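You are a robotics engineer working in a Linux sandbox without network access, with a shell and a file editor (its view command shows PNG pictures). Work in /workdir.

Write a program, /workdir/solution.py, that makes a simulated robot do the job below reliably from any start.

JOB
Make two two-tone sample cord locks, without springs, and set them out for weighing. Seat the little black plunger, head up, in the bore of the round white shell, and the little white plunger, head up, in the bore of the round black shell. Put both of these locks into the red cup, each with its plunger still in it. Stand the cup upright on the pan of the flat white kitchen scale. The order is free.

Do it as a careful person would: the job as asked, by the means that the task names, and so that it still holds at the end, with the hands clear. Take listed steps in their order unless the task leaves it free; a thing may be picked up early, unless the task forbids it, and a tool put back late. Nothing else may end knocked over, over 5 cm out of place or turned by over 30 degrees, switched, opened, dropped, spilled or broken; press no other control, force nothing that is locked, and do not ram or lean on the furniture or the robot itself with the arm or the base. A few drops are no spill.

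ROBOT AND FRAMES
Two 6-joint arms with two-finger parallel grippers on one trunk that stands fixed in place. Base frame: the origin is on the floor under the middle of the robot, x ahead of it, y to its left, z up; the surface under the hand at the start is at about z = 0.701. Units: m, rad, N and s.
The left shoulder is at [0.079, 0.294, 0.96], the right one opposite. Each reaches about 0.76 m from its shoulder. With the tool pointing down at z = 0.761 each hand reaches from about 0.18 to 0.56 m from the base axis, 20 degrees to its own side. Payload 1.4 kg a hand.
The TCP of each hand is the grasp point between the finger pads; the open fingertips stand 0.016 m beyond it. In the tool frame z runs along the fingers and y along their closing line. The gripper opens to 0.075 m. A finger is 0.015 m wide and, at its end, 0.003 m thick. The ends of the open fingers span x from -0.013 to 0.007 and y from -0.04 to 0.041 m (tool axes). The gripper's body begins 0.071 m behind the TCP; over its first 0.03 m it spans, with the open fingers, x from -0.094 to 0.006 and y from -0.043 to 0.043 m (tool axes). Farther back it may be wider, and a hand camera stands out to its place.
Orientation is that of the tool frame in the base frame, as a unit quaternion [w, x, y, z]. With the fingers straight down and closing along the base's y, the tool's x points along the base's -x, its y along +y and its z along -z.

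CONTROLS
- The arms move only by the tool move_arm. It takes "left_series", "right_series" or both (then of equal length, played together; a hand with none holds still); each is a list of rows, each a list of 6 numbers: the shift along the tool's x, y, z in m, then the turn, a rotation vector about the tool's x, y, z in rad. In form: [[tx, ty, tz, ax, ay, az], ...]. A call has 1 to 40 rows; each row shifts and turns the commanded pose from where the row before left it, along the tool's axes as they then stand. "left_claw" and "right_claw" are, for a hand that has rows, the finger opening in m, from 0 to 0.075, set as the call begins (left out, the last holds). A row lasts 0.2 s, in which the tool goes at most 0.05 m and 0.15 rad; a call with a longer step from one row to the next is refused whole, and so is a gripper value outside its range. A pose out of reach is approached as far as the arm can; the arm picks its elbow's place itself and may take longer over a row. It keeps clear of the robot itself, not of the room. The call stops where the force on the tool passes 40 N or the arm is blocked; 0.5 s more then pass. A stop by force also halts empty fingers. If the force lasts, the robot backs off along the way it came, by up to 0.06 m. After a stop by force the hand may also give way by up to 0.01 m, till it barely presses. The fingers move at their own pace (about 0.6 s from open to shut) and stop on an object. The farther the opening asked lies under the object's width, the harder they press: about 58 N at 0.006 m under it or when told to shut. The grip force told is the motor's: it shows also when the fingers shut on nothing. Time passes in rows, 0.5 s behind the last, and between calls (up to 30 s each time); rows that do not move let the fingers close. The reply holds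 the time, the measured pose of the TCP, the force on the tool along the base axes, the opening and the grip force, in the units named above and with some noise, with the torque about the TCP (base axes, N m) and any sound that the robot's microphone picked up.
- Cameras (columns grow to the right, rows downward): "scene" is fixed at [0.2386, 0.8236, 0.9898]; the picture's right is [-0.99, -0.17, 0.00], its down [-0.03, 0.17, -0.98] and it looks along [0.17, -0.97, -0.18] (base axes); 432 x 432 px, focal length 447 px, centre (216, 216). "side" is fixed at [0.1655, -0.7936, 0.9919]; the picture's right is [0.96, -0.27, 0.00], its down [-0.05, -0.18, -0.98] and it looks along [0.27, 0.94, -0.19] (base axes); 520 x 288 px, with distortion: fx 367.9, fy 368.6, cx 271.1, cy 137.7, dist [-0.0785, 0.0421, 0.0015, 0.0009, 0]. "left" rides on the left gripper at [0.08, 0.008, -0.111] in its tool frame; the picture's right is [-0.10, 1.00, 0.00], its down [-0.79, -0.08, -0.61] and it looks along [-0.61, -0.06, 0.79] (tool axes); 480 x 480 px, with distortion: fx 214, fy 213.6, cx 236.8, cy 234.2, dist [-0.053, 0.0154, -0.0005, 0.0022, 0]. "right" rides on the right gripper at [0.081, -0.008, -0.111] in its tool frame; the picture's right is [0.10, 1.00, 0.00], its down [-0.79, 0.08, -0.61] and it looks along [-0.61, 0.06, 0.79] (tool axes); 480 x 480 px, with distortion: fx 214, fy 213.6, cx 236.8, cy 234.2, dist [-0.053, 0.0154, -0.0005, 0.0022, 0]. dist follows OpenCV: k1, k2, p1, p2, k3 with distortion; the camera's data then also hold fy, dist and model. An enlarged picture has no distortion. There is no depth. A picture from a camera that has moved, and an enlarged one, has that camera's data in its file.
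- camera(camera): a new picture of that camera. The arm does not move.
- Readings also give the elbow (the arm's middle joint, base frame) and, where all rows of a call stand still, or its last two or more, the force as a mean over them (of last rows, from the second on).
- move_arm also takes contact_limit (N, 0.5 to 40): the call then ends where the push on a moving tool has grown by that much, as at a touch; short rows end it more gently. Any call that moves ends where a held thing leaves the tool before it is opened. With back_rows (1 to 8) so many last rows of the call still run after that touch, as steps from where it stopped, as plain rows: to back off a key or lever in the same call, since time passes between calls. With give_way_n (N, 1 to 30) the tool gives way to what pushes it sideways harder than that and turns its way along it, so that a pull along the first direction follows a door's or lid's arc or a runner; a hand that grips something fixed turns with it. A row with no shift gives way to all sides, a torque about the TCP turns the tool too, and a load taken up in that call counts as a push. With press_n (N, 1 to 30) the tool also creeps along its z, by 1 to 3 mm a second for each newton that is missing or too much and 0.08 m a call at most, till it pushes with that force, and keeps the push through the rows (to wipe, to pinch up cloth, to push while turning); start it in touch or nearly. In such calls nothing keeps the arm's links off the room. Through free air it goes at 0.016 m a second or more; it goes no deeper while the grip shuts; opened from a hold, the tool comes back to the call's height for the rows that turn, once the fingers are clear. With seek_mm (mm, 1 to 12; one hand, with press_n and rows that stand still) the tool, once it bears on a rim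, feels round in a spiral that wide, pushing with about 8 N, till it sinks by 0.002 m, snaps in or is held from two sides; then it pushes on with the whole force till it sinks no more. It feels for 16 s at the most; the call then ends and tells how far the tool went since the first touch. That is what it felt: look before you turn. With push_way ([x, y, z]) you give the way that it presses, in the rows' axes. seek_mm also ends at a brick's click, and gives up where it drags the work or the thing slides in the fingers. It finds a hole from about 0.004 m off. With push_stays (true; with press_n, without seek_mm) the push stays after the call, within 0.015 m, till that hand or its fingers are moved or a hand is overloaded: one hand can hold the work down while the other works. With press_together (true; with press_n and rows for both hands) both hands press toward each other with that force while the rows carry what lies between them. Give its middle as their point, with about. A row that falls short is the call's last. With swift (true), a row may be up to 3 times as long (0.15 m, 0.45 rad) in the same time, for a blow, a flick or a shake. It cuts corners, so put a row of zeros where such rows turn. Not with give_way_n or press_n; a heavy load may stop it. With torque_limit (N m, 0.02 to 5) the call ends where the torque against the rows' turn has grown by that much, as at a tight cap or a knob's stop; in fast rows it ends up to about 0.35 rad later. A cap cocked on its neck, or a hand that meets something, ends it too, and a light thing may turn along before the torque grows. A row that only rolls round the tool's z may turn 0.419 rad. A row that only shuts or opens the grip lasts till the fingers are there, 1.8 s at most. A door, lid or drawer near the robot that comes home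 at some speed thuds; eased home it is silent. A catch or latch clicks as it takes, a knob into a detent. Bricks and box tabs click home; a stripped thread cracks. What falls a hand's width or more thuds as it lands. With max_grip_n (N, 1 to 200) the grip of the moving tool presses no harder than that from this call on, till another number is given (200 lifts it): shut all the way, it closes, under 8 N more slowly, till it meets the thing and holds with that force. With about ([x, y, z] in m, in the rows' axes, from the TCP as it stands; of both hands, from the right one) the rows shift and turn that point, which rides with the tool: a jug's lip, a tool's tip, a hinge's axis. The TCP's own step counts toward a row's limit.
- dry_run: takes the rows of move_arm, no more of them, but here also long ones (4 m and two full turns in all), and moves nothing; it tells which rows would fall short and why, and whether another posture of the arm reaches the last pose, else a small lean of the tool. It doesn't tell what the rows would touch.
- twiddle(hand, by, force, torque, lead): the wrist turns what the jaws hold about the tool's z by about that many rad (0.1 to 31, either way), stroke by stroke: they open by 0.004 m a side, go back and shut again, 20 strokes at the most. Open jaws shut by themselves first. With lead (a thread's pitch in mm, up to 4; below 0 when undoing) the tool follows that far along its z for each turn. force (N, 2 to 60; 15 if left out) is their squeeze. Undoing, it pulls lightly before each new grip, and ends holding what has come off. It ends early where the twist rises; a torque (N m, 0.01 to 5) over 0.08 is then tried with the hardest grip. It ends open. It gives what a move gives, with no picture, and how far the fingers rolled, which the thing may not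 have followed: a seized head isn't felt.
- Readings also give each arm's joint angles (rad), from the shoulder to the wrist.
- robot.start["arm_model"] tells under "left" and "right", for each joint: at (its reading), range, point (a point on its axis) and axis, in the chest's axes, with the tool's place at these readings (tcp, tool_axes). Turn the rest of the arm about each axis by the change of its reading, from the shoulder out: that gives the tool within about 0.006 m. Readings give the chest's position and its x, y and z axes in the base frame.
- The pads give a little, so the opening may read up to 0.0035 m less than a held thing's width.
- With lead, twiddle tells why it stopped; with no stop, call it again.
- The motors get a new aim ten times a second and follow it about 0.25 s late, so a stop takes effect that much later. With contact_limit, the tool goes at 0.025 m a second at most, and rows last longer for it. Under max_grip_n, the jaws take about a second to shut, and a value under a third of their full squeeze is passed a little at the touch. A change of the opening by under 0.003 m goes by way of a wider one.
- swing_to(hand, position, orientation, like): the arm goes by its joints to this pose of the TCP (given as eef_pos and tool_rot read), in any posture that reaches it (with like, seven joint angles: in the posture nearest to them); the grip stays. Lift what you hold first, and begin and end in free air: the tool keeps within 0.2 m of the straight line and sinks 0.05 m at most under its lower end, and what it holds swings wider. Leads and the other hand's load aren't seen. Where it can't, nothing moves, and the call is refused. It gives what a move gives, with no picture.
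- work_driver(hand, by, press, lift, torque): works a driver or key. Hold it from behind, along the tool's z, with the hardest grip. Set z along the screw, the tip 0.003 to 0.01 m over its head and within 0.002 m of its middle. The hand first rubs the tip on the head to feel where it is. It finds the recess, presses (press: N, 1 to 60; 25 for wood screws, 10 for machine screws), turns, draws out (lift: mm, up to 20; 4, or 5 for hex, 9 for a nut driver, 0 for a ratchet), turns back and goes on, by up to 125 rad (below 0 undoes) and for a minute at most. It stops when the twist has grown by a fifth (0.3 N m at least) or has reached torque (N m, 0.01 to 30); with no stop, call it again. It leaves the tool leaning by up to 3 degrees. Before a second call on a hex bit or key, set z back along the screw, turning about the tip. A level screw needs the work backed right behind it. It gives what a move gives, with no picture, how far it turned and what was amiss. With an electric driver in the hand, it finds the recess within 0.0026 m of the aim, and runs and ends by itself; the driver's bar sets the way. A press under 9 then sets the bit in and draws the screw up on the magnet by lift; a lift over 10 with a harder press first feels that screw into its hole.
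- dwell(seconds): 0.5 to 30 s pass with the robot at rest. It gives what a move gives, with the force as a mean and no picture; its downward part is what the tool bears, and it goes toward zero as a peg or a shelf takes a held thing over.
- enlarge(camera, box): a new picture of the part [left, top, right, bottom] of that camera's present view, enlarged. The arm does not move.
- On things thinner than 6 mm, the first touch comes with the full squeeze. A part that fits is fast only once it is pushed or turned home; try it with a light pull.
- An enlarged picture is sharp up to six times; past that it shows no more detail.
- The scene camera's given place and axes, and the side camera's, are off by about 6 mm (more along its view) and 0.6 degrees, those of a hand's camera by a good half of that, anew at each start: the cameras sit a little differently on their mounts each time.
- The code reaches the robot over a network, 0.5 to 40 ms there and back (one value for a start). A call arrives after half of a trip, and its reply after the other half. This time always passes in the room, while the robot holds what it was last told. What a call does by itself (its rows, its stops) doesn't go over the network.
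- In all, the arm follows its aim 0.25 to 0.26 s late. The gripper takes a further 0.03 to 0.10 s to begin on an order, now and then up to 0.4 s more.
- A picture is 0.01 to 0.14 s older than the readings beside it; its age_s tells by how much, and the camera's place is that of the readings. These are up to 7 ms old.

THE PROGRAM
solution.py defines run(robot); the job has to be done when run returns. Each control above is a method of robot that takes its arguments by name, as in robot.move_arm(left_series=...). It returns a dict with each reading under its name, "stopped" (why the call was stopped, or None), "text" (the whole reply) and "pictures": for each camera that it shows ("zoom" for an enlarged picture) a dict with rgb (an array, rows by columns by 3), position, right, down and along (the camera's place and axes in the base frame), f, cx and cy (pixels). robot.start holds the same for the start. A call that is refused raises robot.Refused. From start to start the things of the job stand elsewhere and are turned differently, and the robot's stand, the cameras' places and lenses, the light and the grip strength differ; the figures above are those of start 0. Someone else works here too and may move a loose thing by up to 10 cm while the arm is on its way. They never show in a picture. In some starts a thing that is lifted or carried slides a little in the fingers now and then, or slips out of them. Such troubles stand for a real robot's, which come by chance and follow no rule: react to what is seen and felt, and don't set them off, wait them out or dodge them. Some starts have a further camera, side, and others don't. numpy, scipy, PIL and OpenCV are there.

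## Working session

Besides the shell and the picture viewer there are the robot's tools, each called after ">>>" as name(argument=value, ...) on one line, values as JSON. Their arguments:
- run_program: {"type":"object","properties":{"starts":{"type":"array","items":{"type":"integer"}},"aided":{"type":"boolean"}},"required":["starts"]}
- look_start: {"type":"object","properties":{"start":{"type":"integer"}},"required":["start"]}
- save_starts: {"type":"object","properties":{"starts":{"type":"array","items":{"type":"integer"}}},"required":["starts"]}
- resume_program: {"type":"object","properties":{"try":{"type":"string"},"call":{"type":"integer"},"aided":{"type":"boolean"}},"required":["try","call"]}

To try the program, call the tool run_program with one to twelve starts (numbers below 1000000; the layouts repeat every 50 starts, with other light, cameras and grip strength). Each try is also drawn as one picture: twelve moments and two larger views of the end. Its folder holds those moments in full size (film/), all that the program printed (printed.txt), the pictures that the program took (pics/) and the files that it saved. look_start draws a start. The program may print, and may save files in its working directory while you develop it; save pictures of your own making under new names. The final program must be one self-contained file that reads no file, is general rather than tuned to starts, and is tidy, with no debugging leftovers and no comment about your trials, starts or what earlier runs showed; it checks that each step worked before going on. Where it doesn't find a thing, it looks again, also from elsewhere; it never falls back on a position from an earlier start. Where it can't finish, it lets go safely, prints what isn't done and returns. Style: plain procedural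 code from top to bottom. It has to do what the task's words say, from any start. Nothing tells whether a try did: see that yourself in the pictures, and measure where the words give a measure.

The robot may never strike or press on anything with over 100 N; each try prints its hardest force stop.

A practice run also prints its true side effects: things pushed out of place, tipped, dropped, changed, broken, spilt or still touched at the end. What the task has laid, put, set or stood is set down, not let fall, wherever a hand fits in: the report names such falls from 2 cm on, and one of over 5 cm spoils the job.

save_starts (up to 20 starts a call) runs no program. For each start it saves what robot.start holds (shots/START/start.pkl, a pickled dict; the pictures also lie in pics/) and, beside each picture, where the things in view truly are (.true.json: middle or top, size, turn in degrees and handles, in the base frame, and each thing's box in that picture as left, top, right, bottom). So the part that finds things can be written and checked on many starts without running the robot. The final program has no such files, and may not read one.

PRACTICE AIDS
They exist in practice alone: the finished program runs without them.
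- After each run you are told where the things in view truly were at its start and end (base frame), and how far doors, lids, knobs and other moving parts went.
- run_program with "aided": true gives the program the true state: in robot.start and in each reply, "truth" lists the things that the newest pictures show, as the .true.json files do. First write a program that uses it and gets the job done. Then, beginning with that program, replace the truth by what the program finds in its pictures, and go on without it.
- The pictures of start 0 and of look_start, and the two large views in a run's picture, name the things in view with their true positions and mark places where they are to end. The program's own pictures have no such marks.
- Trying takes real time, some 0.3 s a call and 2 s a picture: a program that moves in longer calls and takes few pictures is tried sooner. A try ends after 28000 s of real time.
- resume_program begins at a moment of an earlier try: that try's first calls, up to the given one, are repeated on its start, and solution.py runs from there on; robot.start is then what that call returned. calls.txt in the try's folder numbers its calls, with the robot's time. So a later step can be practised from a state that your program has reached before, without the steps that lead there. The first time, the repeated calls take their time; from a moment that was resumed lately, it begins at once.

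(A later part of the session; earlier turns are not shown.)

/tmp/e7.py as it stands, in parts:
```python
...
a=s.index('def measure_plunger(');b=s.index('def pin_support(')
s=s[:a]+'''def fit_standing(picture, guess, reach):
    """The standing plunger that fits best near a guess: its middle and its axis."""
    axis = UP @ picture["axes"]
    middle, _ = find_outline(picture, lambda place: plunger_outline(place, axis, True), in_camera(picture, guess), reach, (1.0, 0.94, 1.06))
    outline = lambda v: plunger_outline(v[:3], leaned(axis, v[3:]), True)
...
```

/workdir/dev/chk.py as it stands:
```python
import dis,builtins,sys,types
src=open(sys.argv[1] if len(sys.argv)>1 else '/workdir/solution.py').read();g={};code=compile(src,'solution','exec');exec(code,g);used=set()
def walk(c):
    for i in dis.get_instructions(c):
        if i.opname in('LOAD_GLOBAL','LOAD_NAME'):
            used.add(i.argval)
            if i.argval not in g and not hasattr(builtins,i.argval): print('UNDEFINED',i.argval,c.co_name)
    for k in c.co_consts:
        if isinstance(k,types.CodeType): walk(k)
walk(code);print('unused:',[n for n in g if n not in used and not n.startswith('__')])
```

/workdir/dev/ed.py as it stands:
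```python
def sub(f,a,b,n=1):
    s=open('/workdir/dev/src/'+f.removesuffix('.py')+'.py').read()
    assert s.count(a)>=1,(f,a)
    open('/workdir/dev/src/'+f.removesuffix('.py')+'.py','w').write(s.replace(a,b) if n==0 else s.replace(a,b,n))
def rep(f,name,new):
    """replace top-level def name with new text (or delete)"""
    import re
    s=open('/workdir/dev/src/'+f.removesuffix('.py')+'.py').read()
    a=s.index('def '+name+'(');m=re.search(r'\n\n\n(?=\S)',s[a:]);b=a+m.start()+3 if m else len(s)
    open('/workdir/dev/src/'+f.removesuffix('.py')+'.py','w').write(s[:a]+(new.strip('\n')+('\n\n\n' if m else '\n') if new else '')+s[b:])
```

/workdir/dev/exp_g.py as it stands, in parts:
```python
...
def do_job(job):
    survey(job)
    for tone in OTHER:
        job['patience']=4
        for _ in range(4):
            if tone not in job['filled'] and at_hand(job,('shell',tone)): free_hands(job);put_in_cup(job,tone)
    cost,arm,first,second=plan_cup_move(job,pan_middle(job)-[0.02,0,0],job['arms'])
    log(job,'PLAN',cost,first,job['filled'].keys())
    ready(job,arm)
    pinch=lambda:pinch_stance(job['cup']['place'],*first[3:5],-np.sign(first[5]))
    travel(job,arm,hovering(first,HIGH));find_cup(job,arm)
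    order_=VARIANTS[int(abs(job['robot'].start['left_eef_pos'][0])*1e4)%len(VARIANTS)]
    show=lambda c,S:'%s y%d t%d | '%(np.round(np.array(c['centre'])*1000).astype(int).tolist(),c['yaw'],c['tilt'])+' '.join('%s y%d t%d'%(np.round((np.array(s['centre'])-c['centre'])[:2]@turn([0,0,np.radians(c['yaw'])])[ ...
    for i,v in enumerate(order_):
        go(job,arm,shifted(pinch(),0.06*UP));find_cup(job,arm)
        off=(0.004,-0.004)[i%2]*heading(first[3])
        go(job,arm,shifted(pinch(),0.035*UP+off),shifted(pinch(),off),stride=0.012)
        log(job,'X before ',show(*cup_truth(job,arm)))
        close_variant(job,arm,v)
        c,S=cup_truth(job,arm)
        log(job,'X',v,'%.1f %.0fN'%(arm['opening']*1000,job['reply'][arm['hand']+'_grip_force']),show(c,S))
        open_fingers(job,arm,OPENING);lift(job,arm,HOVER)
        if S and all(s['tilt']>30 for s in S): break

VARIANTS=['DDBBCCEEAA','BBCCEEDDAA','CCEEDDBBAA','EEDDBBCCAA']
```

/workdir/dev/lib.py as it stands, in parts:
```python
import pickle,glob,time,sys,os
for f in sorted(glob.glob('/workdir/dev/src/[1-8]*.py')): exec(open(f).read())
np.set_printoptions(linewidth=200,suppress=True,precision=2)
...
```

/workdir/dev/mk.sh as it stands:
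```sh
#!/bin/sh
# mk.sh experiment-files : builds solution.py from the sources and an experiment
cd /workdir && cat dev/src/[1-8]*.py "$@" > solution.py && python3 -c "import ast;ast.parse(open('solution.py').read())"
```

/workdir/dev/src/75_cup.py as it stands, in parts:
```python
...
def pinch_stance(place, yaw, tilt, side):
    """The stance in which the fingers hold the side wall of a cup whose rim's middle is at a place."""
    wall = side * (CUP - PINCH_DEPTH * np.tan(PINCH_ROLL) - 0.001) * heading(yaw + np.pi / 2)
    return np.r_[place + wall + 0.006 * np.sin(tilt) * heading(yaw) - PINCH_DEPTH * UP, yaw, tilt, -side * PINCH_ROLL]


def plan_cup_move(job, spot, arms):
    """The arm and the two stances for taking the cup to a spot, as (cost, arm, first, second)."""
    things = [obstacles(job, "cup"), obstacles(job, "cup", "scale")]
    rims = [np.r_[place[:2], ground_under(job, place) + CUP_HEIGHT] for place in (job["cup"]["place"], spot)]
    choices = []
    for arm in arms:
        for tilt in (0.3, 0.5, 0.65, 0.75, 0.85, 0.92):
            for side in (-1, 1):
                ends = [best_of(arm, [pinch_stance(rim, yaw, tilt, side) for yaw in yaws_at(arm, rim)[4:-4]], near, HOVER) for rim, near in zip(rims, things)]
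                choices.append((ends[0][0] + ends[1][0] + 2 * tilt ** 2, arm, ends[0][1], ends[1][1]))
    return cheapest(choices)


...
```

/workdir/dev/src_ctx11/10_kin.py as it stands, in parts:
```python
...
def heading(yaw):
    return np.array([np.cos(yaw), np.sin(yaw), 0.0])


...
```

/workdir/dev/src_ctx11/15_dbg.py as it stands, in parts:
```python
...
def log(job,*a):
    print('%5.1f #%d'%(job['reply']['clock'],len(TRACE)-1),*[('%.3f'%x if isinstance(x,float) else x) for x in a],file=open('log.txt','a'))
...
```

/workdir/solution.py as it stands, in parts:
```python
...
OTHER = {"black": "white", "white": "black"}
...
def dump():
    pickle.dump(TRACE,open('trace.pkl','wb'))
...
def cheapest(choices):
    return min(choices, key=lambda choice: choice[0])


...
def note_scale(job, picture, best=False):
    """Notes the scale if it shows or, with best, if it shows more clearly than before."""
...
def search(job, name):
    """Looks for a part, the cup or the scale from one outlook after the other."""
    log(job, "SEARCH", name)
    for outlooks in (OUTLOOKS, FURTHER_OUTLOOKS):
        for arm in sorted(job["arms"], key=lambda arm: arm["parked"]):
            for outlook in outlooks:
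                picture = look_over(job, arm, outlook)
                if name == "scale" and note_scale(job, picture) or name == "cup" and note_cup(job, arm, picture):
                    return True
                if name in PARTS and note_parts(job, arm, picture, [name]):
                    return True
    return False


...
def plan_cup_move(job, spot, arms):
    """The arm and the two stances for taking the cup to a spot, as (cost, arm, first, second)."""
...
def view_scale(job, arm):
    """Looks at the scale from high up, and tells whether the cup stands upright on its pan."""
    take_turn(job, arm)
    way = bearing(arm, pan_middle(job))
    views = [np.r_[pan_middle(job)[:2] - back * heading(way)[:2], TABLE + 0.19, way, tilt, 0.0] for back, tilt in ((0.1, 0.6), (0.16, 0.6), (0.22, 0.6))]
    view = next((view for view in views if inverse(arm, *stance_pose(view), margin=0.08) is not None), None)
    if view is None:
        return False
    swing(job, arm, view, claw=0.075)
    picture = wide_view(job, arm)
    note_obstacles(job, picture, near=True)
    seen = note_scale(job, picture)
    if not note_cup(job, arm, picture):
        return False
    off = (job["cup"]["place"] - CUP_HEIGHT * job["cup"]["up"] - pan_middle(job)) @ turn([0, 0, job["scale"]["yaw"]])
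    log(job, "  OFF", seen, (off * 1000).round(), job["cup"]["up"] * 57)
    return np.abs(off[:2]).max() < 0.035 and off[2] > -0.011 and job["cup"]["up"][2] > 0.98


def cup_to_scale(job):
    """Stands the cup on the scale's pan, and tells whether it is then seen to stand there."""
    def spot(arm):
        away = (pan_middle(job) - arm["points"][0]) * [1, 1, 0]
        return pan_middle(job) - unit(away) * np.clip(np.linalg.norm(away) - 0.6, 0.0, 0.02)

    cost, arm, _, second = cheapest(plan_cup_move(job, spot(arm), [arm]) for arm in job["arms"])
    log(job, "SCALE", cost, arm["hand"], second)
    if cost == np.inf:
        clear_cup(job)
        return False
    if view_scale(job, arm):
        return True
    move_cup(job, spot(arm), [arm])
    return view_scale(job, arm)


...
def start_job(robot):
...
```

>>> run_program(starts=[603,605,604,607], aided=true)

```text
start 603: the program ran to its end; ended at 212 s after 205 calls; force stops 0; side effects: none; picture: runs/061_start603/film.png
truly, at the start (base frame, m): cord lock plunger middle [0.282, 0.036, 0.709], turned -89.0 degrees; shell bore top [0.288, 0.262, 0.702], turned 109.0 degrees; cord lock plunger middle [0.269, -0.068, 0.709], turned -19.0 degrees; shell bore top [0.399, 0.109, 0.702], turned 107.0 degrees; cord lock shell middle [0.399, 0.109, 0.709], turned 107.0 degrees; red cup for rejects middle [0.51, 0.19, 0.734], turned -90.0 degrees; cord lock shell middle [0.288, 0.262, 0.709], turned 109.0 degrees; kitchen scale pan top [0.708, 0.16, 0.719], turned -90.0 degrees; cord lock middle [0.508, 0.329, 0.718], turned 20.0 degrees; cord lock middle [0.509, 0.35, 0.717], turned -157.0 degrees; cord lock middle [0.523, 0.309, 0.718], turned -3.0 degrees; cord lock middle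 [0.513, 0.376, 0.718], turned 151.0 degrees; cord lock middle [0.532, 0.374, 0.718], turned 180.0 degrees; cord lock middle [0.541, 0.309, 0.718], turned -14.0 degrees; cord lock middle [0.539, 0.348, 0.718], turned 122.0 degrees; cord lock middle [0.527, 0.398, 0.718], turned -66.0 degrees
truly, at the end (base frame, m): shell bore top [0.467, 0.181, 0.706], turned -150.0 degrees; cord lock plunger middle [0.269, -0.068, 0.709], turned -19.0 degrees; shell bore top [0.487, 0.194, 0.706], turned -163.0 degrees; cord lock shell middle [0.487, 0.194, 0.713], turned -163.0 degrees; red cup for rejects middle [0.467, 0.196, 0.734], turned -22.0 degrees; cord lock shell middle [0.467, 0.181, 0.713], turned -150.0 degrees; kitchen scale pan top [0.708, 0.16, 0.719], turned -90.0 degrees; cord lock middle [0.513, 0.376, 0.718], turned 151.0 degrees; cord lock middle [0.509, 0.35, 0.717], turned -157.0 degrees; cord lock middle [0.508, 0.329, 0.718], turned 20.0 degrees; cord lock middle [0.527, 0.398, 0.718], turned -66.0 degrees; cord lock middle [0.532, 0.374, 0.718], turned 180.0 degrees; cord lock middle [0.523, 0.309, 0.718], turned -3.0 degrees; cord lock middle [0.539, 0.348, 0.718], turned 122.0 degrees; captive push button middle [0.55, 0.383, 0.724], slid to -0.0 (shut 0.0, open 0.003); cord lock middle [0.55, 0.383, 0.717], turned 16.0 degrees
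truly, parts that move: captive push button slides from 0 (shut) to 3 (open) mm: -0 at the start, -0 to -0 on the way, -0 at the end; kitchen scale tare button slides from 0 (shut) to 2 (open) mm: -0 at the start, -0 to -0 on the way, -0 at the end
Not done: the white plunger was not heard to latch in the black shell.
Not done: the black plunger was not heard to latch in the white shell.
Not done: the cup is not seen to stand on the scale's pan.

start 605: the program ran to its end; ended at 132 s after 128 calls; force stops 0; side effects: none; picture: runs/061_start605/film.png
truly, at the start (base frame, m): cord lock plunger middle [0.394, -0.016, 0.709], turned 123.0 degrees; shell bore top [0.289, 0.236, 0.702], turned -1.0 degrees; cord lock plunger middle [0.283, -0.115, 0.709], turned -14.0 degrees; shell bore top [0.269, 0.084, 0.702], turned 10.0 degrees; cord lock shell middle [0.269, 0.084, 0.709], turned 10.0 degrees; red cup for rejects middle [0.428, 0.148, 0.734], turned 95.0 degrees; cord lock shell middle [0.289, 0.236, 0.709], turned -1.0 degrees; kitchen scale pan top [0.658, 0.11, 0.719], turned -90.0 degrees; captive push button middle [0.459, 0.3, 0.724], slid to -0.0 (shut 0.0, open 0.003); cord lock middle [0.458, 0.279, 0.718], turned 20.0 degrees; cord lock middle [0.473, 0.259, 0.718], turned -3.0 degrees; cord lock middle [0.459, 0.3, 0.717], turned -157.0 degrees; cord lock middle [0.463, 0.326, 0.718], turned 151.0 degrees; cord lock middle [0.491, 0.259, 0.718], turned -14.0 degrees; cord lock middle [0.489, 0.298, 0.718], turned 122.0 degrees; cord lock middle [0.482, 0.324, 0.718], turned 180.0 degrees
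truly, at the end (base frame, m): cord lock plunger middle [0.394, -0.016, 0.709], turned 123.0 degrees; shell bore top [0.445, 0.168, 0.709], turned -25.0 degrees; cord lock plunger middle [0.283, -0.115, 0.709], turned -14.0 degrees; shell bore top [0.45, 0.15, 0.71], turned 55.0 degrees; cord lock shell middle [0.445, 0.147, 0.714], turned 55.0 degrees; red cup for rejects middle [0.426, 0.154, 0.734], turned 107.0 degrees; cord lock shell middle [0.443, 0.165, 0.714], turned -25.0 degrees; kitchen scale pan top [0.658, 0.11, 0.719], turned -90.0 degrees; cord lock middle [0.463, 0.326, 0.718], turned 151.0 degrees; cord lock middle [0.477, 0.348, 0.718], turned -66.0 degrees; cord lock middle [0.459, 0.3, 0.717], turned -157.0 degrees; cord lock middle [0.482, 0.324, 0.718], turned 180.0 degrees; cord lock middle [0.458, 0.279, 0.718], turned 20.0 degrees; cord lock middle [0.5, 0.333, 0.717], turned 16.0 degrees; cord lock middle [0.489, 0.298, 0.718], turned 122.0 degrees; cord lock middle [0.511, 0.356, 0.718], turned -26.0 degrees
truly, parts that move: captive push button slides from 0 (shut) to 3 (open) mm: -0 at the start, -0 to -0 on the way, -0 at the end; kitchen scale tare button slides from 0 (shut) to 2 (open) mm: -0 at the start, -0 to -0 on the way, -0 at the end
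Not done: the white plunger was not heard to latch in the black shell.
Not done: the black plunger was not heard to latch in the white shell.
Not done: the cup is not seen to stand on the scale's pan.

start 604: the program ran to its end; ended at 223 s after 204 calls; force stops 0; side effects: none; picture: runs/061_start604/film.png
truly, at the start (base frame, m): cord lock plunger middle [0.288, -0.077, 0.709], turned -18.0 degrees; shell bore top [0.245, 0.185, 0.702], turned -74.0 degrees; cord lock plunger middle [0.298, 0.069, 0.709], turned -80.0 degrees; shell bore top [0.319, 0.193, 0.702], turned -51.0 degrees; cord lock shell middle [0.319, 0.193, 0.709], turned -51.0 degrees; red cup for rejects middle [0.47, 0.197, 0.734], turned -179.0 degrees; cord lock shell middle [0.245, 0.185, 0.709], turned -74.0 degrees; kitchen scale pan top [0.658, 0.16, 0.719], turned -90.0 degrees; captive push button middle [0.459, 0.35, 0.724], slid to -0.0 (shut 0.0, open 0.003); cord lock middle [0.458, 0.329, 0.718], turned 20.0 degrees; cord lock middle [0.459, 0.35, 0.717], turned -157.0 degrees; cord lock middle [0.473, 0.309, 0.718], turned -3.0 degrees; cord lock middle [0.463, 0.376, 0.718], turned 151.0 degrees; captive push button middle [0.472, 0.317, 0.716], slid to -0.0 (shut 0.0, open 0.003); captive push button middle [0.46, 0.383, 0.717], slid to -0.0 (shut 0.0, open 0.003); cord lock middle [0.482, 0.374, 0.718], turned 180.0 degrees
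truly, at the end (base frame, m): cord lock plunger middle [0.288, -0.077, 0.709], turned -18.0 degrees; shell bore top [0.446, 0.209, 0.706], turned -148.0 degrees; cord lock plunger middle [0.298, 0.069, 0.709], turned -80.0 degrees; shell bore top [0.419, 0.222, 0.714], turned -115.0 degrees; cord lock shell middle [0.425, 0.219, 0.715], turned -115.0 degrees; red cup for rejects middle [0.445, 0.21, 0.734], turned -128.0 degrees; cord lock shell middle [0.446, 0.209, 0.713], turned -148.0 degrees; kitchen scale pan top [0.658, 0.16, 0.719], turned -90.0 degrees; captive push button middle [0.459, 0.35, 0.724], slid to -0.0 (shut 0.0, open 0.003); captive push button middle [0.46, 0.383, 0.717], slid to -0.0 (shut 0.0, open 0.003); cord lock middle [0.463, 0.376, 0.718], turned 151.0 degrees; cord lock middle [0.459, 0.35, 0.717], turned -157.0 degrees; cord lock middle [0.458, 0.329, 0.718], turned 20.0 degrees; cord lock middle [0.477, 0.398, 0.718], turned -66.0 degrees; captive push button middle [0.48, 0.381, 0.716], slid to -0.0 (shut 0.0, open 0.003); cord lock middle [0.482, 0.374, 0.718], turned 180.0 degrees
truly, parts that move: captive push button slides from 0 (shut) to 3 (open) mm: -0 at the start, -0 to -0 on the way, -0 at the end; kitchen scale tare button slides from 0 (shut) to 2 (open) mm: -0 at the start, -0 to -0 on the way, -0 at the end
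Not done: the white plunger was not heard to latch in the black shell.
Not done: the black plunger was not heard to latch in the white shell.
Not done: the cup is not seen to stand on the scale's pan.

start 607: the program ran to its end; ended at 220 s after 202 calls; force stops 0; side effects: none; picture: runs/061_start607/film.png
truly, at the start (base frame, m): cord lock plunger middle [0.272, -0.117, 0.709], turned 126.0 degrees; shell bore top [0.219, 0.205, 0.702], turned 95.0 degrees; cord lock plunger middle [0.369, 0.043, 0.709], turned 41.0 degrees; shell bore top [0.29, 0.1, 0.702], turned -127.0 degrees; cord lock shell middle [0.29, 0.1, 0.709], turned -127.0 degrees; red cup for rejects middle [0.46, 0.14, 0.734], turned -90.0 degrees; cord lock shell middle [0.219, 0.205, 0.709], turned 95.0 degrees; kitchen scale pan top [0.658, 0.11, 0.719], turned -90.0 degrees; cord lock middle [0.458, 0.279, 0.718], turned 20.0 degrees; captive push button middle [0.459, 0.301, 0.724], slid to -0.0 (shut 0.0, open 0.003); cord lock middle [0.473, 0.259, 0.718], turned -3.0 degrees; cord lock middle [0.459, 0.301, 0.717], turned -157.0 degrees; cord lock middle [0.491, 0.259, 0.718], turned -14.0 degrees; cord lock middle [0.463, 0.326, 0.718], turned 151.0 degrees; cord lock middle [0.489, 0.298, 0.718], turned 122.0 degrees; cord lock middle [0.482, 0.324, 0.718], turned 180.0 degrees
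truly, at the end (base frame, m): cord lock plunger middle [0.272, -0.117, 0.709], turned 126.0 degrees; shell bore top [0.427, 0.152, 0.706], turned -162.0 degrees; cord lock plunger middle [0.369, 0.043, 0.709], turned 41.0 degrees; shell bore top [0.421, 0.183, 0.706], turned 42.0 degrees; cord lock shell middle [0.421, 0.183, 0.713], turned 42.0 degrees; red cup for rejects middle [0.431, 0.17, 0.734], turned -22.0 degrees; cord lock shell middle [0.427, 0.152, 0.713], turned -162.0 degrees; kitchen scale pan top [0.658, 0.11, 0.719], turned -90.0 degrees; cord lock middle [0.473, 0.259, 0.718], turned -3.0 degrees; steel bowl middle [0.51, 0.302, 0.732], turned -90.0 degrees; cord lock middle [0.491, 0.259, 0.718], turned -14.0 degrees; cord lock middle [0.508, 0.281, 0.718], turned -173.0 degrees; cord lock middle [0.531, 0.306, 0.718], turned -1.0 degrees; cord lock middle [0.528, 0.271, 0.718], turned -38.0 degrees; cord lock middle [0.559, 0.307, 0.718], turned -57.0 degrees; cord lock middle [0.535, 0.251, 0.718], turned 102.0 degrees
truly, parts that move: captive push button slides from 0 (shut) to 3 (open) mm: -0 at the start, -0 to -0 on the way, -0 at the end; kitchen scale tare button slides from 0 (shut) to 2 (open) mm: -0 at the start, -0 to -0 on the way, -0 at the end
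Not done: the white plunger was not heard to latch in the black shell.
Not done: the black plunger was not heard to latch in the white shell.
Not done: the cup is not seen to stand on the scale's pan.
```

```bash
cd /workdir; for s in 603 605 604 607; do echo == $s; grep " X \|PLAN" runs/061_start$s/log.txt | cut -d' ' -f3- | cut -c1-150; done
```

```text
== 603
#45 PLAN 2.264 [ 0.51  0.16  0.75 -0.38  0.92  0.16] dict_keys(['black', 'white'])
X before  [511, 190, 734] y-89 t0 | [-1, -7] y236 t0 [1, 16] y222 t0
X C 5.9 18N [516, 185, 736] y-97 t2 | [-2, -7] y236 t2 [0, 15] y218 t2
X before  [516, 186, 734] y-96 t0 | [-1, -8] y236 t0 [2, 14] y218 t0
X C 8.1 14N [507, 189, 735] y-82 t2 | [-1, -8] y241 t2 [4, 15] y222 t2
X before  [507, 190, 734] y-82 t0 | [0, -8] y240 t0 [5, 14] y222 t0
X E 6.9 44N [505, 188, 735] y-79 t1 | [-1, -8] y240 t1 [6, 14] y222 t1
X before  [505, 189, 734] y-79 t0 | [0, -8] y240 t0 [7, 14] y222 t0
X E 6.2 27N [499, 188, 736] y-71 t3 | [1, -8] y235 t3 [8, 16] y219 t3
X before  [500, 190, 734] y-74 t0 | [2, -9] y236 t0 [9, 15] y220 t0
X D 6.4 44N [497, 187, 735] y-71 t3 | [1, -8] y235 t3 [8, 15] y219 t3
X before  [498, 188, 734] y-72 t0 | [1, -10] y235 t0 [9, 14] y219 t0
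X D 7.0 30N [488, 191, 735] y-52 t2 | [2, -10] y230 t2 [13, 13] y216 t2
X before  [488, 192, 734] y-52 t0 | [3, -11] y230 t0 [13, 12] y216 t0
X B 7.0 27N [486, 191, 735] y-49 t1 | [3, -10] y230 t1 [13, 12] y216 t1
X before  [486, 191, 734] y-49 t0 | [3, -10] y230 t0 [13, 12] y216 t0
X B 8.1 27N [477, 192, 735] y-37 t3 | [4, -12] y227 t3 [17, 10] y210 t3
X before  [477, 192, 734] y-40 t0 | [4, -12] y228 t0 [17, 11] y211 t0
X A 8.2 21N [476, 192, 736] y-37 t3 | [3, -11] y230 t3 [15, 10] y213 t3
X before  [476, 193, 734] y-38 t0 | [3, -13] y230 t0 [15, 10] y214 t0
X A 6.9 34N [467, 195, 735] y-22 t2 | [5, -13] y232 t2 [19, 7] y220 t2
== 605
#49 PLAN 1.621 [ 0.41  0.11  0.75 -0.4   0.75  0.16] dict_keys(['black', 'white'])
X before  [428, 148, 734] y98 t0 | [4, 6] y289 t0 [-10, -15] y339 t0
X C 5.1 14N [434, 146, 736] y88 t4 | [4, 7] y279 t4 [-11, -17] y344 t4
X before  [435, 148, 734] y88 t0 | [2, 8] y279 t0 [-13, -16] y345 t0
X C 5.3 18N [425, 152, 737] y107 t5 | [7, -21] y227 t37 [-11, -19] y308 t55
== 604
PLAN 1.254 [ 0.46  0.17  0.75 -0.39  0.65  0.16] dict_keys(['black', 'white'])
X before  [470, 195, 734] y179 t0 | [2, 8] y259 t0 [-6, -16] y259 t0
X E 4.6 19N [475, 192, 735] y170 t1 | [4, 8] y264 t1 [-1, -17] y265 t4
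X before  [475, 193, 734] y170 t0 | [4, 9] y263 t0 [-1, -16] y265 t0
X E 4.6 20N [468, 193, 734] y-179 t1 | [2, 9] y268 t1 [-9, -19] y270 t25
X before  [468, 194, 734] y-179 t0 | [1, 10] y268 t0 [-9, -18] y270 t24
X D 4.8 6N [469, 193, 734] y-180 t1 | [2, 9] y269 t1 [-11, -17] y264 t19
X before  [469, 193, 734] y-180 t0 | [2, 9] y269 t0 [-11, -18] y264 t18
X D 5.3 6N [461, 195, 735] y-166 t2 | [-6, -20] y260 t49 [1, 8] y268 t1
X before  [461, 196, 734] y-166 t0 | [-5, -19] y261 t50 [1, 9] y268 t0
X B 5.3 9N [462, 196, 735] y-167 t2 | [2, 9] y268 t2 [-14, -15] y225 t39
X before  [462, 196, 734] y-167 t0 | [1, 9] y268 t0 [-14, -15] y225 t37
X B 5.0 10N [457, 198, 735] y-159 t2 | [6, -18] y348 t80 [0, 3] y297 t2
X before  [458, 198, 734] y-159 t0 | [6, -20] y348 t80 [0, 3] y297 t0
X C 5.3 13N [459, 198, 735] y-161 t2 | [2, -21] y346 t82 [0, 1] y299 t2
X before  [459, 199, 734] y-161 t0 | [2, -21] y336 t74 [1, 2] y299 t0
X C 4.8 10N [451, 203, 736] y-146 t4 | [2, -21] y329 t65 [0, 1] y312 t4
X before  [452, 204, 734] y-146 t0 | [2, -21] y323 t63 [1, 2] y312 t0
X A 4.6 16N [453, 203, 736] y-147 t4 | [4, -22] y329 t64 [1, 0] y312 t4
X before  [453, 204, 734] y-147 t0 | [4, -21] y327 t62 [2, 1] y312 t0
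X A 4.8 16N [443, 210, 736] y-127 t3 | [4, -20] y10 t87 [0, 2] y340 t3
== 607
#43 PLAN 1.692 [ 0.46  0.11  0.75 -0.52  0.75  0.16] dict_keys(['black', 'white'])
X before  [457, 141, 734] y-90 t0 | [-1, -8] y253 t0 [4, 13] y4 t0
X C 5.0 13N [462, 139, 735] y-98 t3 | [-1, -10] y240 t3 [3, 14] y351 t3
X before  [462, 140, 734] y-98 t0 | [0, -10] y240 t0 [4, 14] y351 t0
X C 5.6 17N [454, 141, 735] y-85 t2 | [1, -9] y237 t2 [2, 14] y6 t2
X before  [454, 140, 734] y-86 t0 | [0, -10] y237 t0 [1, 14] y6 t0
X E 5.9 17N [452, 140, 735] y-83 t2 | [1, -9] y236 t2 [2, 14] y7 t2
X before  [452, 141, 734] y-83 t0 | [2, -9] y236 t0 [3, 14] y6 t0
X E 5.0 17N [447, 143, 736] y-73 t5 | [1, -10] y244 t5 [-9, 8] y41 t56
X before  [449, 144, 734] y-75 t0 | [2, -12] y245 t0 [-9, 6] y49 t50
X D 5.6 6N [449, 142, 736] y-76 t3 | [1, -11] y245 t3 [-4, 14] y15 t12
X before  [450, 143, 734] y-76 t0 | [2, -12] y245 t0 [-4, 14] y24 t0
X D 6.2 6N [442, 144, 735] y-64 t3 | [1, -11] y245 t3 [-1, 15] y20 t3
X before  [443, 144, 734] y-65 t0 | [1, -12] y246 t0 [-1, 14] y20 t0
X B 6.2 8N [440, 145, 735] y-61 t2 | [3, -12] y244 t2 [1, 14] y18 t2
X before  [441, 145, 734] y-61 t0 | [2, -13] y244 t0 [1, 13] y18 t0
X B 5.3 8N [434, 150, 736] y-46 t5 | [-21, 0] y289 t100 [2, -13] y223 t5
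X before  [437, 155, 734] y-46 t0 | [-20, -2] y309 t96 [3, -16] y223 t0
X A 5.3 16N [438, 157, 735] y-45 t3 | [3, -14] y223 t3 [-16, 13] y69 t3
X before  [442, 164, 734] y-46 t1 | [3, -16] y223 t1 [-16, 11] y69 t1
X A 5.6 15N [430, 169, 735] y-21 t3 | [-13, 9] y63 t3 [3, -17] y219 t3
```

```bash
cd /workdir; python3 - <<'E'
exec(open('dev/ed.py').read())
sub('75_cup','0.006 * np.sin(tilt) * heading(yaw)','0.005 * np.sin(tilt) * heading(yaw)')
s=open('dev/exp_g.py').read()
s=s.replace("    log(job,'PLAN'","    first[4]=0.92\n    log(job,'PLAN'").replace("VARIANTS=['DDBBCCEEAA','BBCCEEDDAA','CCEEDDBBAA','EEDDBBCCAA']","VARIANTS=['AAAAAAAA']")
open('dev/exp_h.py','w').write(s)
E
dev/mk.sh dev/exp_h.py
```

```text
(no output)
```

>>> run_program(starts=[605,604,607], aided=true)

```text
start 605: the program ran to its end; ended at 221 s after 209 calls; force stops 0; side effects: none; picture: runs/062_start605/film.png
truly, at the start (base frame, m): cord lock plunger middle [0.394, -0.016, 0.709], turned 123.0 degrees; shell bore top [0.289, 0.236, 0.702], turned -1.0 degrees; cord lock plunger middle [0.283, -0.115, 0.709], turned -14.0 degrees; shell bore top [0.269, 0.084, 0.702], turned 10.0 degrees; cord lock shell middle [0.269, 0.084, 0.709], turned 10.0 degrees; red cup for rejects middle [0.428, 0.148, 0.734], turned 95.0 degrees; cord lock shell middle [0.289, 0.236, 0.709], turned -1.0 degrees; kitchen scale pan top [0.658, 0.11, 0.719], turned -90.0 degrees; captive push button middle [0.459, 0.3, 0.724], slid to -0.0 (shut 0.0, open 0.003); cord lock middle [0.458, 0.279, 0.718], turned 20.0 degrees; cord lock middle [0.473, 0.259, 0.718], turned -3.0 degrees; cord lock middle [0.459, 0.3, 0.717], turned -157.0 degrees; cord lock middle [0.463,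 0.326, 0.718], turned 151.0 degrees; cord lock middle [0.491, 0.259, 0.718], turned -14.0 degrees; cord lock middle [0.489, 0.298, 0.718], turned 122.0 degrees; cord lock middle [0.482, 0.324, 0.718], turned 180.0 degrees
truly, at the end (base frame, m): cord lock plunger middle [0.394, -0.016, 0.709], turned 123.0 degrees; shell bore top [0.404, 0.154, 0.706], turned 7.0 degrees; cord lock plunger middle [0.283, -0.115, 0.709], turned -14.0 degrees; shell bore top [0.426, 0.157, 0.706], turned 108.0 degrees; cord lock shell middle [0.426, 0.157, 0.713], turned 108.0 degrees; red cup for rejects middle [0.407, 0.152, 0.734], turned 134.0 degrees; cord lock shell middle [0.404, 0.154, 0.713], turned 7.0 degrees; kitchen scale pan top [0.658, 0.11, 0.719], turned -90.0 degrees; cord lock middle [0.463, 0.326, 0.718], turned 151.0 degrees; cord lock middle [0.477, 0.348, 0.718], turned -66.0 degrees; cord lock middle [0.459, 0.3, 0.717], turned -157.0 degrees; cord lock middle [0.482, 0.324, 0.718], turned 180.0 degrees; cord lock middle [0.458, 0.279, 0.718], turned 20.0 degrees; cord lock middle [0.5, 0.333, 0.717], turned 16.0 degrees; cord lock middle [0.489, 0.298, 0.718], turned 122.0 degrees; cord lock middle [0.511, 0.356, 0.718], turned -26.0 degrees
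truly, parts that move: captive push button slides from 0 (shut) to 3 (open) mm: -0 at the start, -0 to -0 on the way, -0 at the end; kitchen scale tare button slides from 0 (shut) to 2 (open) mm: -0 at the start, -0 to -0 on the way, -0 at the end
Not done: the white plunger was not heard to latch in the black shell.
Not done: the black plunger was not heard to latch in the white shell.
Not done: the cup is not seen to stand on the scale's pan.

start 604: the program ran to its end; ended at 226 s after 198 calls; force stops 0; side effects: none; picture: runs/062_start604/film.png
truly, at the start (base frame, m): cord lock plunger middle [0.288, -0.077, 0.709], turned -18.0 degrees; shell bore top [0.245, 0.185, 0.702], turned -74.0 degrees; cord lock plunger middle [0.298, 0.069, 0.709], turned -80.0 degrees; shell bore top [0.319, 0.193, 0.702], turned -51.0 degrees; cord lock shell middle [0.319, 0.193, 0.709], turned -51.0 degrees; red cup for rejects middle [0.47, 0.197, 0.734], turned -179.0 degrees; cord lock shell middle [0.245, 0.185, 0.709], turned -74.0 degrees; kitchen scale pan top [0.658, 0.16, 0.719], turned -90.0 degrees; captive push button middle [0.459, 0.35, 0.724], slid to -0.0 (shut 0.0, open 0.003); cord lock middle [0.458, 0.329, 0.718], turned 20.0 degrees; cord lock middle [0.459, 0.35, 0.717], turned -157.0 degrees; cord lock middle [0.473, 0.309, 0.718], turned -3.0 degrees; cord lock middle [0.463, 0.376, 0.718], turned 151.0 degrees; captive push button middle [0.472, 0.317, 0.716], slid to -0.0 (shut 0.0, open 0.003); captive push button middle [0.46, 0.383, 0.717], slid to -0.0 (shut 0.0, open 0.003); cord lock middle [0.482, 0.374, 0.718], turned 180.0 degrees
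truly, at the end (base frame, m): cord lock plunger middle [0.288, -0.077, 0.709], turned -18.0 degrees; shell bore top [0.437, 0.182, 0.706], turned 143.0 degrees; cord lock plunger middle [0.298, 0.069, 0.709], turned -80.0 degrees; shell bore top [0.42, 0.197, 0.706], turned 108.0 degrees; cord lock shell middle [0.42, 0.197, 0.713], turned 108.0 degrees; red cup for rejects middle [0.428, 0.199, 0.734], turned -95.0 degrees; cord lock shell middle [0.437, 0.182, 0.713], turned 143.0 degrees; kitchen scale pan top [0.658, 0.16, 0.719], turned -90.0 degrees; captive push button middle [0.459, 0.35, 0.724], slid to -0.0 (shut 0.0, open 0.003); captive push button middle [0.46, 0.383, 0.717], slid to -0.0 (shut 0.0, open 0.003); cord lock middle [0.463, 0.376, 0.718], turned 151.0 degrees; cord lock middle [0.459, 0.35, 0.717], turned -157.0 degrees; cord lock middle [0.458, 0.329, 0.718], turned 20.0 degrees; cord lock middle [0.477, 0.398, 0.718], turned -66.0 degrees; cord lock middle [0.482, 0.374, 0.718], turned 180.0 degrees; captive push button middle [0.48, 0.381, 0.716], slid to -0.0 (shut 0.0, open 0.003)
truly, parts that move: captive push button slides from 0 (shut) to 3 (open) mm: -0 at the start, -0 to -0 on the way, -0 at the end; kitchen scale tare button slides from 0 (shut) to 2 (open) mm: -0 at the start, -0 to -0 on the way, -0 at the end
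Not done: the white plunger was not heard to latch in the black shell.
Not done: the black plunger was not heard to latch in the white shell.
Not done: the cup is not seen to stand on the scale's pan.

start 607: the program ran to its end; ended at 228 s after 198 calls; force stops 0; side effects: none; picture: runs/062_start607/film.png
truly, at the start (base frame, m): cord lock plunger middle [0.272, -0.117, 0.709], turned 126.0 degrees; shell bore top [0.219, 0.205, 0.702], turned 95.0 degrees; cord lock plunger middle [0.369, 0.043, 0.709], turned 41.0 degrees; shell bore top [0.29, 0.1, 0.702], turned -127.0 degrees; cord lock shell middle [0.29, 0.1, 0.709], turned -127.0 degrees; red cup for rejects middle [0.46, 0.14, 0.734], turned -90.0 degrees; cord lock shell middle [0.219, 0.205, 0.709], turned 95.0 degrees; kitchen scale pan top [0.658, 0.11, 0.719], turned -90.0 degrees; cord lock middle [0.458, 0.279, 0.718], turned 20.0 degrees; captive push button middle [0.459, 0.301, 0.724], slid to -0.0 (shut 0.0, open 0.003); cord lock middle [0.473, 0.259, 0.718], turned -3.0 degrees; cord lock middle [0.459, 0.301, 0.717], turned -157.0 degrees; cord lock middle [0.491, 0.259, 0.718], turned -14.0 degrees; cord lock middle [0.463, 0.326, 0.718], turned 151.0 degrees; cord lock middle [0.489, 0.298, 0.718], turned 122.0 degrees; cord lock middle [0.482, 0.324, 0.718], turned 180.0 degrees
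truly, at the end (base frame, m): cord lock plunger middle [0.272, -0.117, 0.709], turned 126.0 degrees; shell bore top [0.426, 0.152, 0.706], turned -164.0 degrees; cord lock plunger middle [0.369, 0.043, 0.709], turned 41.0 degrees; shell bore top [0.448, 0.166, 0.706], turned -48.0 degrees; cord lock shell middle [0.448, 0.166, 0.713], turned -48.0 degrees; red cup for rejects middle [0.429, 0.167, 0.734], turned -28.0 degrees; cord lock shell middle [0.426, 0.152, 0.713], turned -164.0 degrees; kitchen scale pan top [0.658, 0.11, 0.719], turned -90.0 degrees; cord lock middle [0.473, 0.259, 0.718], turned -3.0 degrees; steel bowl middle [0.51, 0.302, 0.732], turned -90.0 degrees; cord lock middle [0.491, 0.259, 0.718], turned -14.0 degrees; cord lock middle [0.508, 0.281, 0.718], turned -173.0 degrees; cord lock middle [0.531, 0.306, 0.718], turned -1.0 degrees; cord lock middle [0.528, 0.271, 0.718], turned -38.0 degrees; cord lock middle [0.535, 0.251, 0.718], turned 102.0 degrees; cord lock middle [0.559, 0.307, 0.718], turned -57.0 degrees
truly, parts that move: captive push button slides from 0 (shut) to 3 (open) mm: -0 at the start, -0 to -0 on the way, -0 at the end; kitchen scale tare button slides from 0 (shut) to 2 (open) mm: -0 at the start, -0 to -0 on the way, -0 at the end
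Not done: the white plunger was not heard to latch in the black shell.
Not done: the black plunger was not heard to latch in the white shell.
Not done: the cup is not seen to stand on the scale's pan.
```

```bash
cd /workdir; for s in 605 604 607; do echo == $s; grep " X A\|PLAN" runs/062_start$s/log.txt | cut -d' ' -f3- | cut -c1-150; done
```

```text
== 605
#51 PLAN 1.598 [ 0.41  0.11  0.75 -0.4   0.92  0.16] dict_keys(['black', 'white'])
X A 4.9 16N [424, 146, 735] y104 t2 | [3, 5] y291 t2 [-9, -16] y331 t2
X A 7.5 20N [418, 147, 737] y112 t5 | [3, 3] y291 t5 [-10, -16] y332 t5
X A 6.0 43N [421, 146, 736] y106 t4 | [4, 4] y274 t4 [-10, -16] y331 t4
X A 7.3 28N [416, 149, 736] y115 t4 | [4, 2] y261 t4 [-9, -20] y324 t4
X A 8.1 30N [417, 148, 736] y116 t4 | [5, 3] y260 t4 [-10, -18] y324 t4
X A 6.9 22N [410, 151, 735] y128 t3 | [2, 5] y258 t3 [-13, -17] y324 t3
X A 7.3 21N [410, 149, 735] y128 t2 | [3, 0] y231 t2 [-10, -18] y321 t2
X A 7.0 22N [406, 151, 736] y135 t4 | [4, 1] y233 t4 [-10, -17] y335 t4
== 604
PLAN 1.188 [ 0.46  0.17  0.75 -0.39  0.92  0.16] dict_keys(['black', 'white'])
X A 6.1 18N [469, 191, 735] y-179 t1 | [3, 7] y253 t1 [-7, -17] y246 t1
X A 6.1 44N [457, 195, 735] y-152 t2 | [5, 10] y247 t2 [-8, -8] y220 t2
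X A 6.3 45N [455, 192, 735] y-151 t3 | [6, 10] y250 t3 [-6, -8] y226 t3
X A 6.9 39N [443, 195, 735] y-129 t2 | [-4, -7] y215 t2 [9, 13] y241 t2
X A 6.1 49N [442, 195, 735] y-126 t2 | [-3, -7] y216 t2 [9, 13] y242 t2
X A 6.3 46N [434, 199, 735] y-107 t3 | [-1, -6] y206 t3 [12, 13] y238 t3
X A 7.3 22N [430, 198, 735] y-101 t2 | [-1, -7] y206 t2 [13, 12] y238 t2
X A 6.1 17N [426, 198, 736] y-93 t4 | [1, -7] y203 t4 [15, 12] y237 t4
== 607
#45 PLAN 1.706 [ 0.46  0.11  0.75 -0.52  0.92  0.16] dict_keys(['black', 'white'])
X A 5.3 15N [460, 137, 734] y-95 t1 | [-2, -7] y233 t1 [3, 17] y333 t1
X A 6.2 15N [455, 150, 735] y-71 t3 | [1, -6] y226 t3 [10, 18] y331 t3
X A 8.4 36N [451, 152, 735] y-65 t2 | [2, -7] y225 t2 [12, 16] y329 t2
X A 6.5 15N [443, 155, 736] y-53 t4 | [4, -7] y224 t4 [16, 13] y328 t4
X A 6.2 36N [442, 154, 735] y-52 t3 | [4, -9] y225 t3 [15, 13] y341 t3
X A 7.1 26N [436, 157, 735] y-45 t3 | [4, -10] y225 t3 [16, 12] y341 t3
X A 7.7 36N [436, 160, 736] y-41 t4 | [3, -12] y224 t4 [17, 12] y337 t4
X A 6.2 15N [428, 166, 736] y-26 t3 | [4, -13] y223 t3 [18, 9] y339 t3
```

```bash
cd /workdir; python3 - <<'E'
exec(open('dev/ed.py').read())
sub('75_cup','''        for tilt in (0.3, 0.5, 0.65, 0.75, 0.85, 0.92):
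            for side''','''        for tilt in (0.3, 0.5, 0.65, 0.75, 0.85, 0.92):
            price = 6 * (0.92 - tilt) if job["filled"] else 2 * tilt ** 2  # leaning fingers hold more of the wall, and jolt the locks less
            for side''')
sub('75_cup','ends[1][0] + 2 * tilt ** 2, arm','ends[1][0] + price, arm')
E
grep -n "log(\|trace(\|truth(\|log_reply(\|rel(\|# DBG\|JOB\[0\]" dev/src/[2-8]*.py dev/src/10_kin.py | grep -v "^[^:]*:[0-9]*: *\(log\|trace\|truth\|log_reply\)(" | cut -c1-170
```

```text
dev/src/50_scene.py:18:    return cv2.GaussianBlur(np.log(colour + 4), (0, 0), 0.6), seen
dev/src/55_measure.py:17:    part["ratio"] = own / ground  # DBG
dev/src/55_measure.py:140:    _, warmth, redness = np.median(shades(np.log(picture["rgb"][down, across] + 8.0)), axis=1)
dev/src/55_measure.py:226:    green = np.log(cv2.GaussianBlur(picture["rgb"][..., 1].astype(np.float32), (0, 0), 1.5) + 5)
dev/src/70_parts.py:120:        if np.linalg.norm(shift) > 0.02: log(job, "MOVED", name, shift * 1000)
dev/src/75_cup.py:97:            pickle.dump((picture, heads(), job["cup"]["up"]), open("peer.pkl", "wb"))  # DBG
dev/src/75_cup.py:137:    red = (shades(np.log(picture["rgb"][down, across] + 4.0))[2] > 0.4).mean()
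dev/src/80_run.py:92:    except TimeoutError: print("CAP"); return  # DBG
dev/src/80_run.py:93:    finally: dump()  # DBG
```

```bash
cd /workdir; python3 - <<'E'
exec(open('dev/ed.py').read())
rep('80_run','run','''def report(job):
    """Prints what isn't done."""
    for tone in OTHER:
        if job["stages"][tone] == "pushed":
            print(f"The {OTHER[tone]} plunger is pushed into the {tone} shell, but was not heard to latch.")
        elif job["stages"][tone] != "latched":
            print(f"Not done: the {OTHER[tone]} plunger is not seated in the {tone} shell.")
        if tone not in job["filled"]:
            print(f"Not done: the lock with the {tone} shell is not seen in the cup.")
    if not job["weighed"]:
        print("Not done: the cup is not seen to stand on the scale's pan.")


def run(robot):
    job = start_job(robot)
    for work in (do_job, let_go):
        try:
            work(job)
        except Exception as trouble:  # such as a refused move; the hands still have to let go
            print("Stopped early:", repr(trouble))
            import traceback; traceback.print_exc()  # DBG
    dump()  # DBG
    report(job)
''')
sub('75_cup','''    seen = note_scale(job, picture)
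    if not note_cup''','''    note_scale(job, picture)
    if not note_cup''')
sub('75_cup','log(job, "  OFF", seen, ','log(job, "  OFF", ')
E
cat > dev/strip.py <<'E'
# builds the clean solution from the sources
import ast,glob,re,sys
head='''"""Makes two two-tone cord locks, puts them into the red cup, and stands the cup on the kitchen scale.

The arms are soft and their readings are off by millimetres, so each fine move is steered by the hand's own camera.
"""
'''
src=''.join(open(f).read() for f in sorted(glob.glob('/workdir/dev/src/[1-8]*.py')) if '15_dbg' not in f)
lines=src.split('\n');drop=set()
dbg=lambda n:isinstance(n,ast.Expr) and isinstance(n.value,ast.Call) and getattr(n.value.func,'id','') in('log','trace','truth','log_reply')
for n in ast.walk(ast.parse(src)):
    if dbg(n) or isinstance(n,ast.If) and not n.orelse and all(dbg(b) for b in n.body): drop|=set(range(n.lineno-1,n.end_lineno))
out=head+'\n'.join(l for i,l in enumerate(lines) if i not in drop and '# DBG' not in l)
out=re.sub(r'\n{4,}','\n\n\n',out).rstrip('\n')+'\n'
tree=ast.parse(out)
for f in ast.walk(tree):
    if isinstance(f,ast.FunctionDef):
        st={n.id for n in ast.walk(f) if isinstance(n,ast.Name) and isinstance(n.ctx,ast.Store)}|{a.arg for a in f.args.args}
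        ld={n.id for n in ast.walk(f) if isinstance(n,ast.Name) and isinstance(n.ctx,ast.Load)}
        if st-ld-{'_'}: print('unused in',f.name,st-ld-{'_'})
open(sys.argv[1] if len(sys.argv)>1 else '/workdir/solution.py','w').write(out)
print(out.count('\n'),'lines; longest',max(map(len,out.split('\n'))))
E
python3 dev/strip.py; python3 dev/chk.py; grep -n "pickle\|DBG\|[^.]log(\|trace\|truth\|open(" solution.py; awk 'length>140' solution.py | wc -l; tail -60 solution.py
```

```text
unused in cup_to_scale {'second'}
1997 lines; longest 158
unused: ['run']
21
            push_home(job, tone)
        elif job["stages"][tone] != "apart":
            put_in_cup(job, tone)
        elif not at_hand(job, plunger):
            return
        elif lies(job["parts"][plunger]):
            stand_plunger(job, plunger)
        else:
            enter_plunger(job, tone)


def do_job(job):
    survey(job)
    for _ in range(2):
        for tone in OTHER:
            make_lock(job, tone)
        free_hands(job)
        if known(job, "cup"):
            look_into_cup(job)
        if len(job["filled"]) == 2:
            break
    for _ in range(5):
        if not job["weighed"] and known(job, "cup") and known(job, "scale"):
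            job["weighed"] = cup_to_scale(job)


def let_go(job):
    """Sets down what the hands still hold, and takes them out of the way."""
    for arm in job["arms"]:
        if arm["held"] and arm["held"]["name"] == "cup":
            spot = free_spot(job, [arm], CUP, held_place(arm), "cup")
            travel(job, arm, carrying(arm, stance(arm), spot + (CUP_HEIGHT + 0.028) * UP), "cup")
            touch_down(job, arm)
            open_fingers(job, arm, OPENING)
    free_hands(job)
    for arm in job["arms"]:
        park(job, arm)


def report(job):
    """Prints what isn't done."""
    for tone in OTHER:
        if job["stages"][tone] == "pushed":
            print(f"The {OTHER[tone]} plunger is pushed into the {tone} shell, but was not heard to latch.")
        elif job["stages"][tone] != "latched":
            print(f"Not done: the {OTHER[tone]} plunger is not seated in the {tone} shell.")
        if tone not in job["filled"]:
            print(f"Not done: the lock with the {tone} shell is not seen in the cup.")
    if not job["weighed"]:
        print("Not done: the cup is not seen to stand on the scale's pan.")


def run(robot):
    job = start_job(robot)
    for work in (do_job, let_go):
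        try:
            work(job)
        except Exception as trouble:  # such as a refused move; the hands still have to let go
            print("Stopped early:", repr(trouble))
    report(job)
```

```bash
cd /workdir; python3 - <<'E'
exec(open('dev/ed.py').read())
sub('75_cup','cost, arm, _, second = cheapest(plan_cup_move(job, spot(arm), [arm]) for arm in job["arms"])\n    log(job, "SCALE", cost, arm["hand"], second)','cost, arm, _, _ = cheapest(plan_cup_move(job, spot(arm), [arm]) for arm in job["arms"])\n    log(job, "SCALE", cost, arm["hand"])')
E
python3 dev/strip.py; awk 'length>140 {print NR": "$0}' solution.py
```

```text
1997 lines; longest 158
673:                 blobs.append((min(rise, 3) * (len(ground) / seen[spots].sum()) ** 1.3, np.r_[GRID[near][blob].mean(axis=0), TABLE + height]))
758:             at = lambda values, spots: ndimage.map_coordinates(values, np.moveaxis((button[:2] + spots @ flat.T - CORNER) / CELL, -1, 0), order=0)
814:     fits = [fit_outline(picture, outline, start * [size, size, size, 1], [0.01] * 3 + [0.15]) for start in starts[:4] for size in (1.0, 0.95, 1.05)]
838:     corners = [middle + (BARREL / 2 + out) * axis + side * PIN * across for out, side in ((0.0004, 1), (0.0021, 1), (0.0021, -1), (0.0004, -1))]
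982:     head, shell, floor = (ndimage.map_coordinates(green, at(radius).T[::-1], order=1, mode="nearest") for radius in (0.0036, 0.0066, 0.0108))
984:     for tone, contrast, least in (("black", head - shell, 0.5), ("white", shell - head, 0.2), ("black", floor - shell, 0.45), ("white", shell - floor, 0.2)):
1001: SIGHT_BALLS = np.array([[0.025, 0.0, -0.025, 0.008], [0.043, 0.0, -0.055, 0.008], [0.055, 0.0, -0.072, 0.006]])  # the camera's view of the tips
1030:             things += [[[*(job["scale"]["middle"] + turn([0, 0, job["scale"]["yaw"]]) @ [along, across, 0])[:2], 0.045, SCALE_HEIGHT + 0.002]]
1106:     needed = np.min([(0.028, 0.02), clearance(*stance_pose(here), balls, things), clearance(*stance_pose(target), balls, things)], axis=0) - 0.003
1151:     return {"parts": {}, "cup": None, "scale": None, "bowls": np.zeros((0, 4)), "box": np.zeros((0, 4)), "bare": np.zeros(GRID.shape[:2], bool)}
1198:         blobs = [(clearness + 3 * (np.linalg.norm(place - near) < 0.04), place) for clearness, place in blobs if np.linalg.norm(place - near) < 0.16]
1204:         if any(np.linalg.norm(place - other) < 0.008 for other in tried) or any(np.linalg.norm(place - other) < 0.02 for other in job["doubted"]):
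1240:     values = least_squares(sighting_misses, np.concatenate([np.zeros(12), *spots.values()]), x_scale=0.01, args=(job["arms"], sightings, list(spots))).x
1257:                     sightings.append((index, picture, name, thing | {"place": in_camera(picture, thing["place"]), "up": thing["up"] @ picture["axes"]}))
1515:         return part_stance(job, arm, name, tilt, extra)[0] + best_stance(arm, grip_point(name[0], spots[arm["hand"]]), tilt, obstacles(job, name))[0]
1567:     if not (still_held(job, arm) and measure_held(job, arm) and look_again(job, arm, shell)) or abs(twist_left(arm, shell, target[3])) > 0.4:
1717:     cost, arm, tilt = easiest(job, lambda arm, tilt: 0.5 * part_stance(job, arm, name, tilt)[0] + filling_stance(job, arm, name)[0], 0, [tilt])
1780:     inside = job["scale"] and np.all(np.abs((place - job["scale"]["middle"]) @ turn([0, 0, job["scale"]["yaw"]]))[:2] < [SCALE_LENGTH / 2, SCALE_WIDTH / 2])
1799:                 ends = [best_of(arm, [pinch_stance(rim, yaw, tilt, side) for yaw in yaws_at(arm, rim)[4:-4]], near, HOVER) for rim, near in zip(rims, things)]
1807:     rings = [ring(held["middle"] - depth * held["axis"], held["axis"], CUP - 0.16 * depth, np.linspace(-0.5, 0.5, 9), arm["eye"] - held["middle"])[0]
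1864:     views = [np.r_[pan_middle(job)[:2] - back * heading(way)[:2], TABLE + 0.19, way, tilt, 0.0] for back, tilt in ((0.1, 0.6), (0.16, 0.6), (0.22, 0.6))]
```

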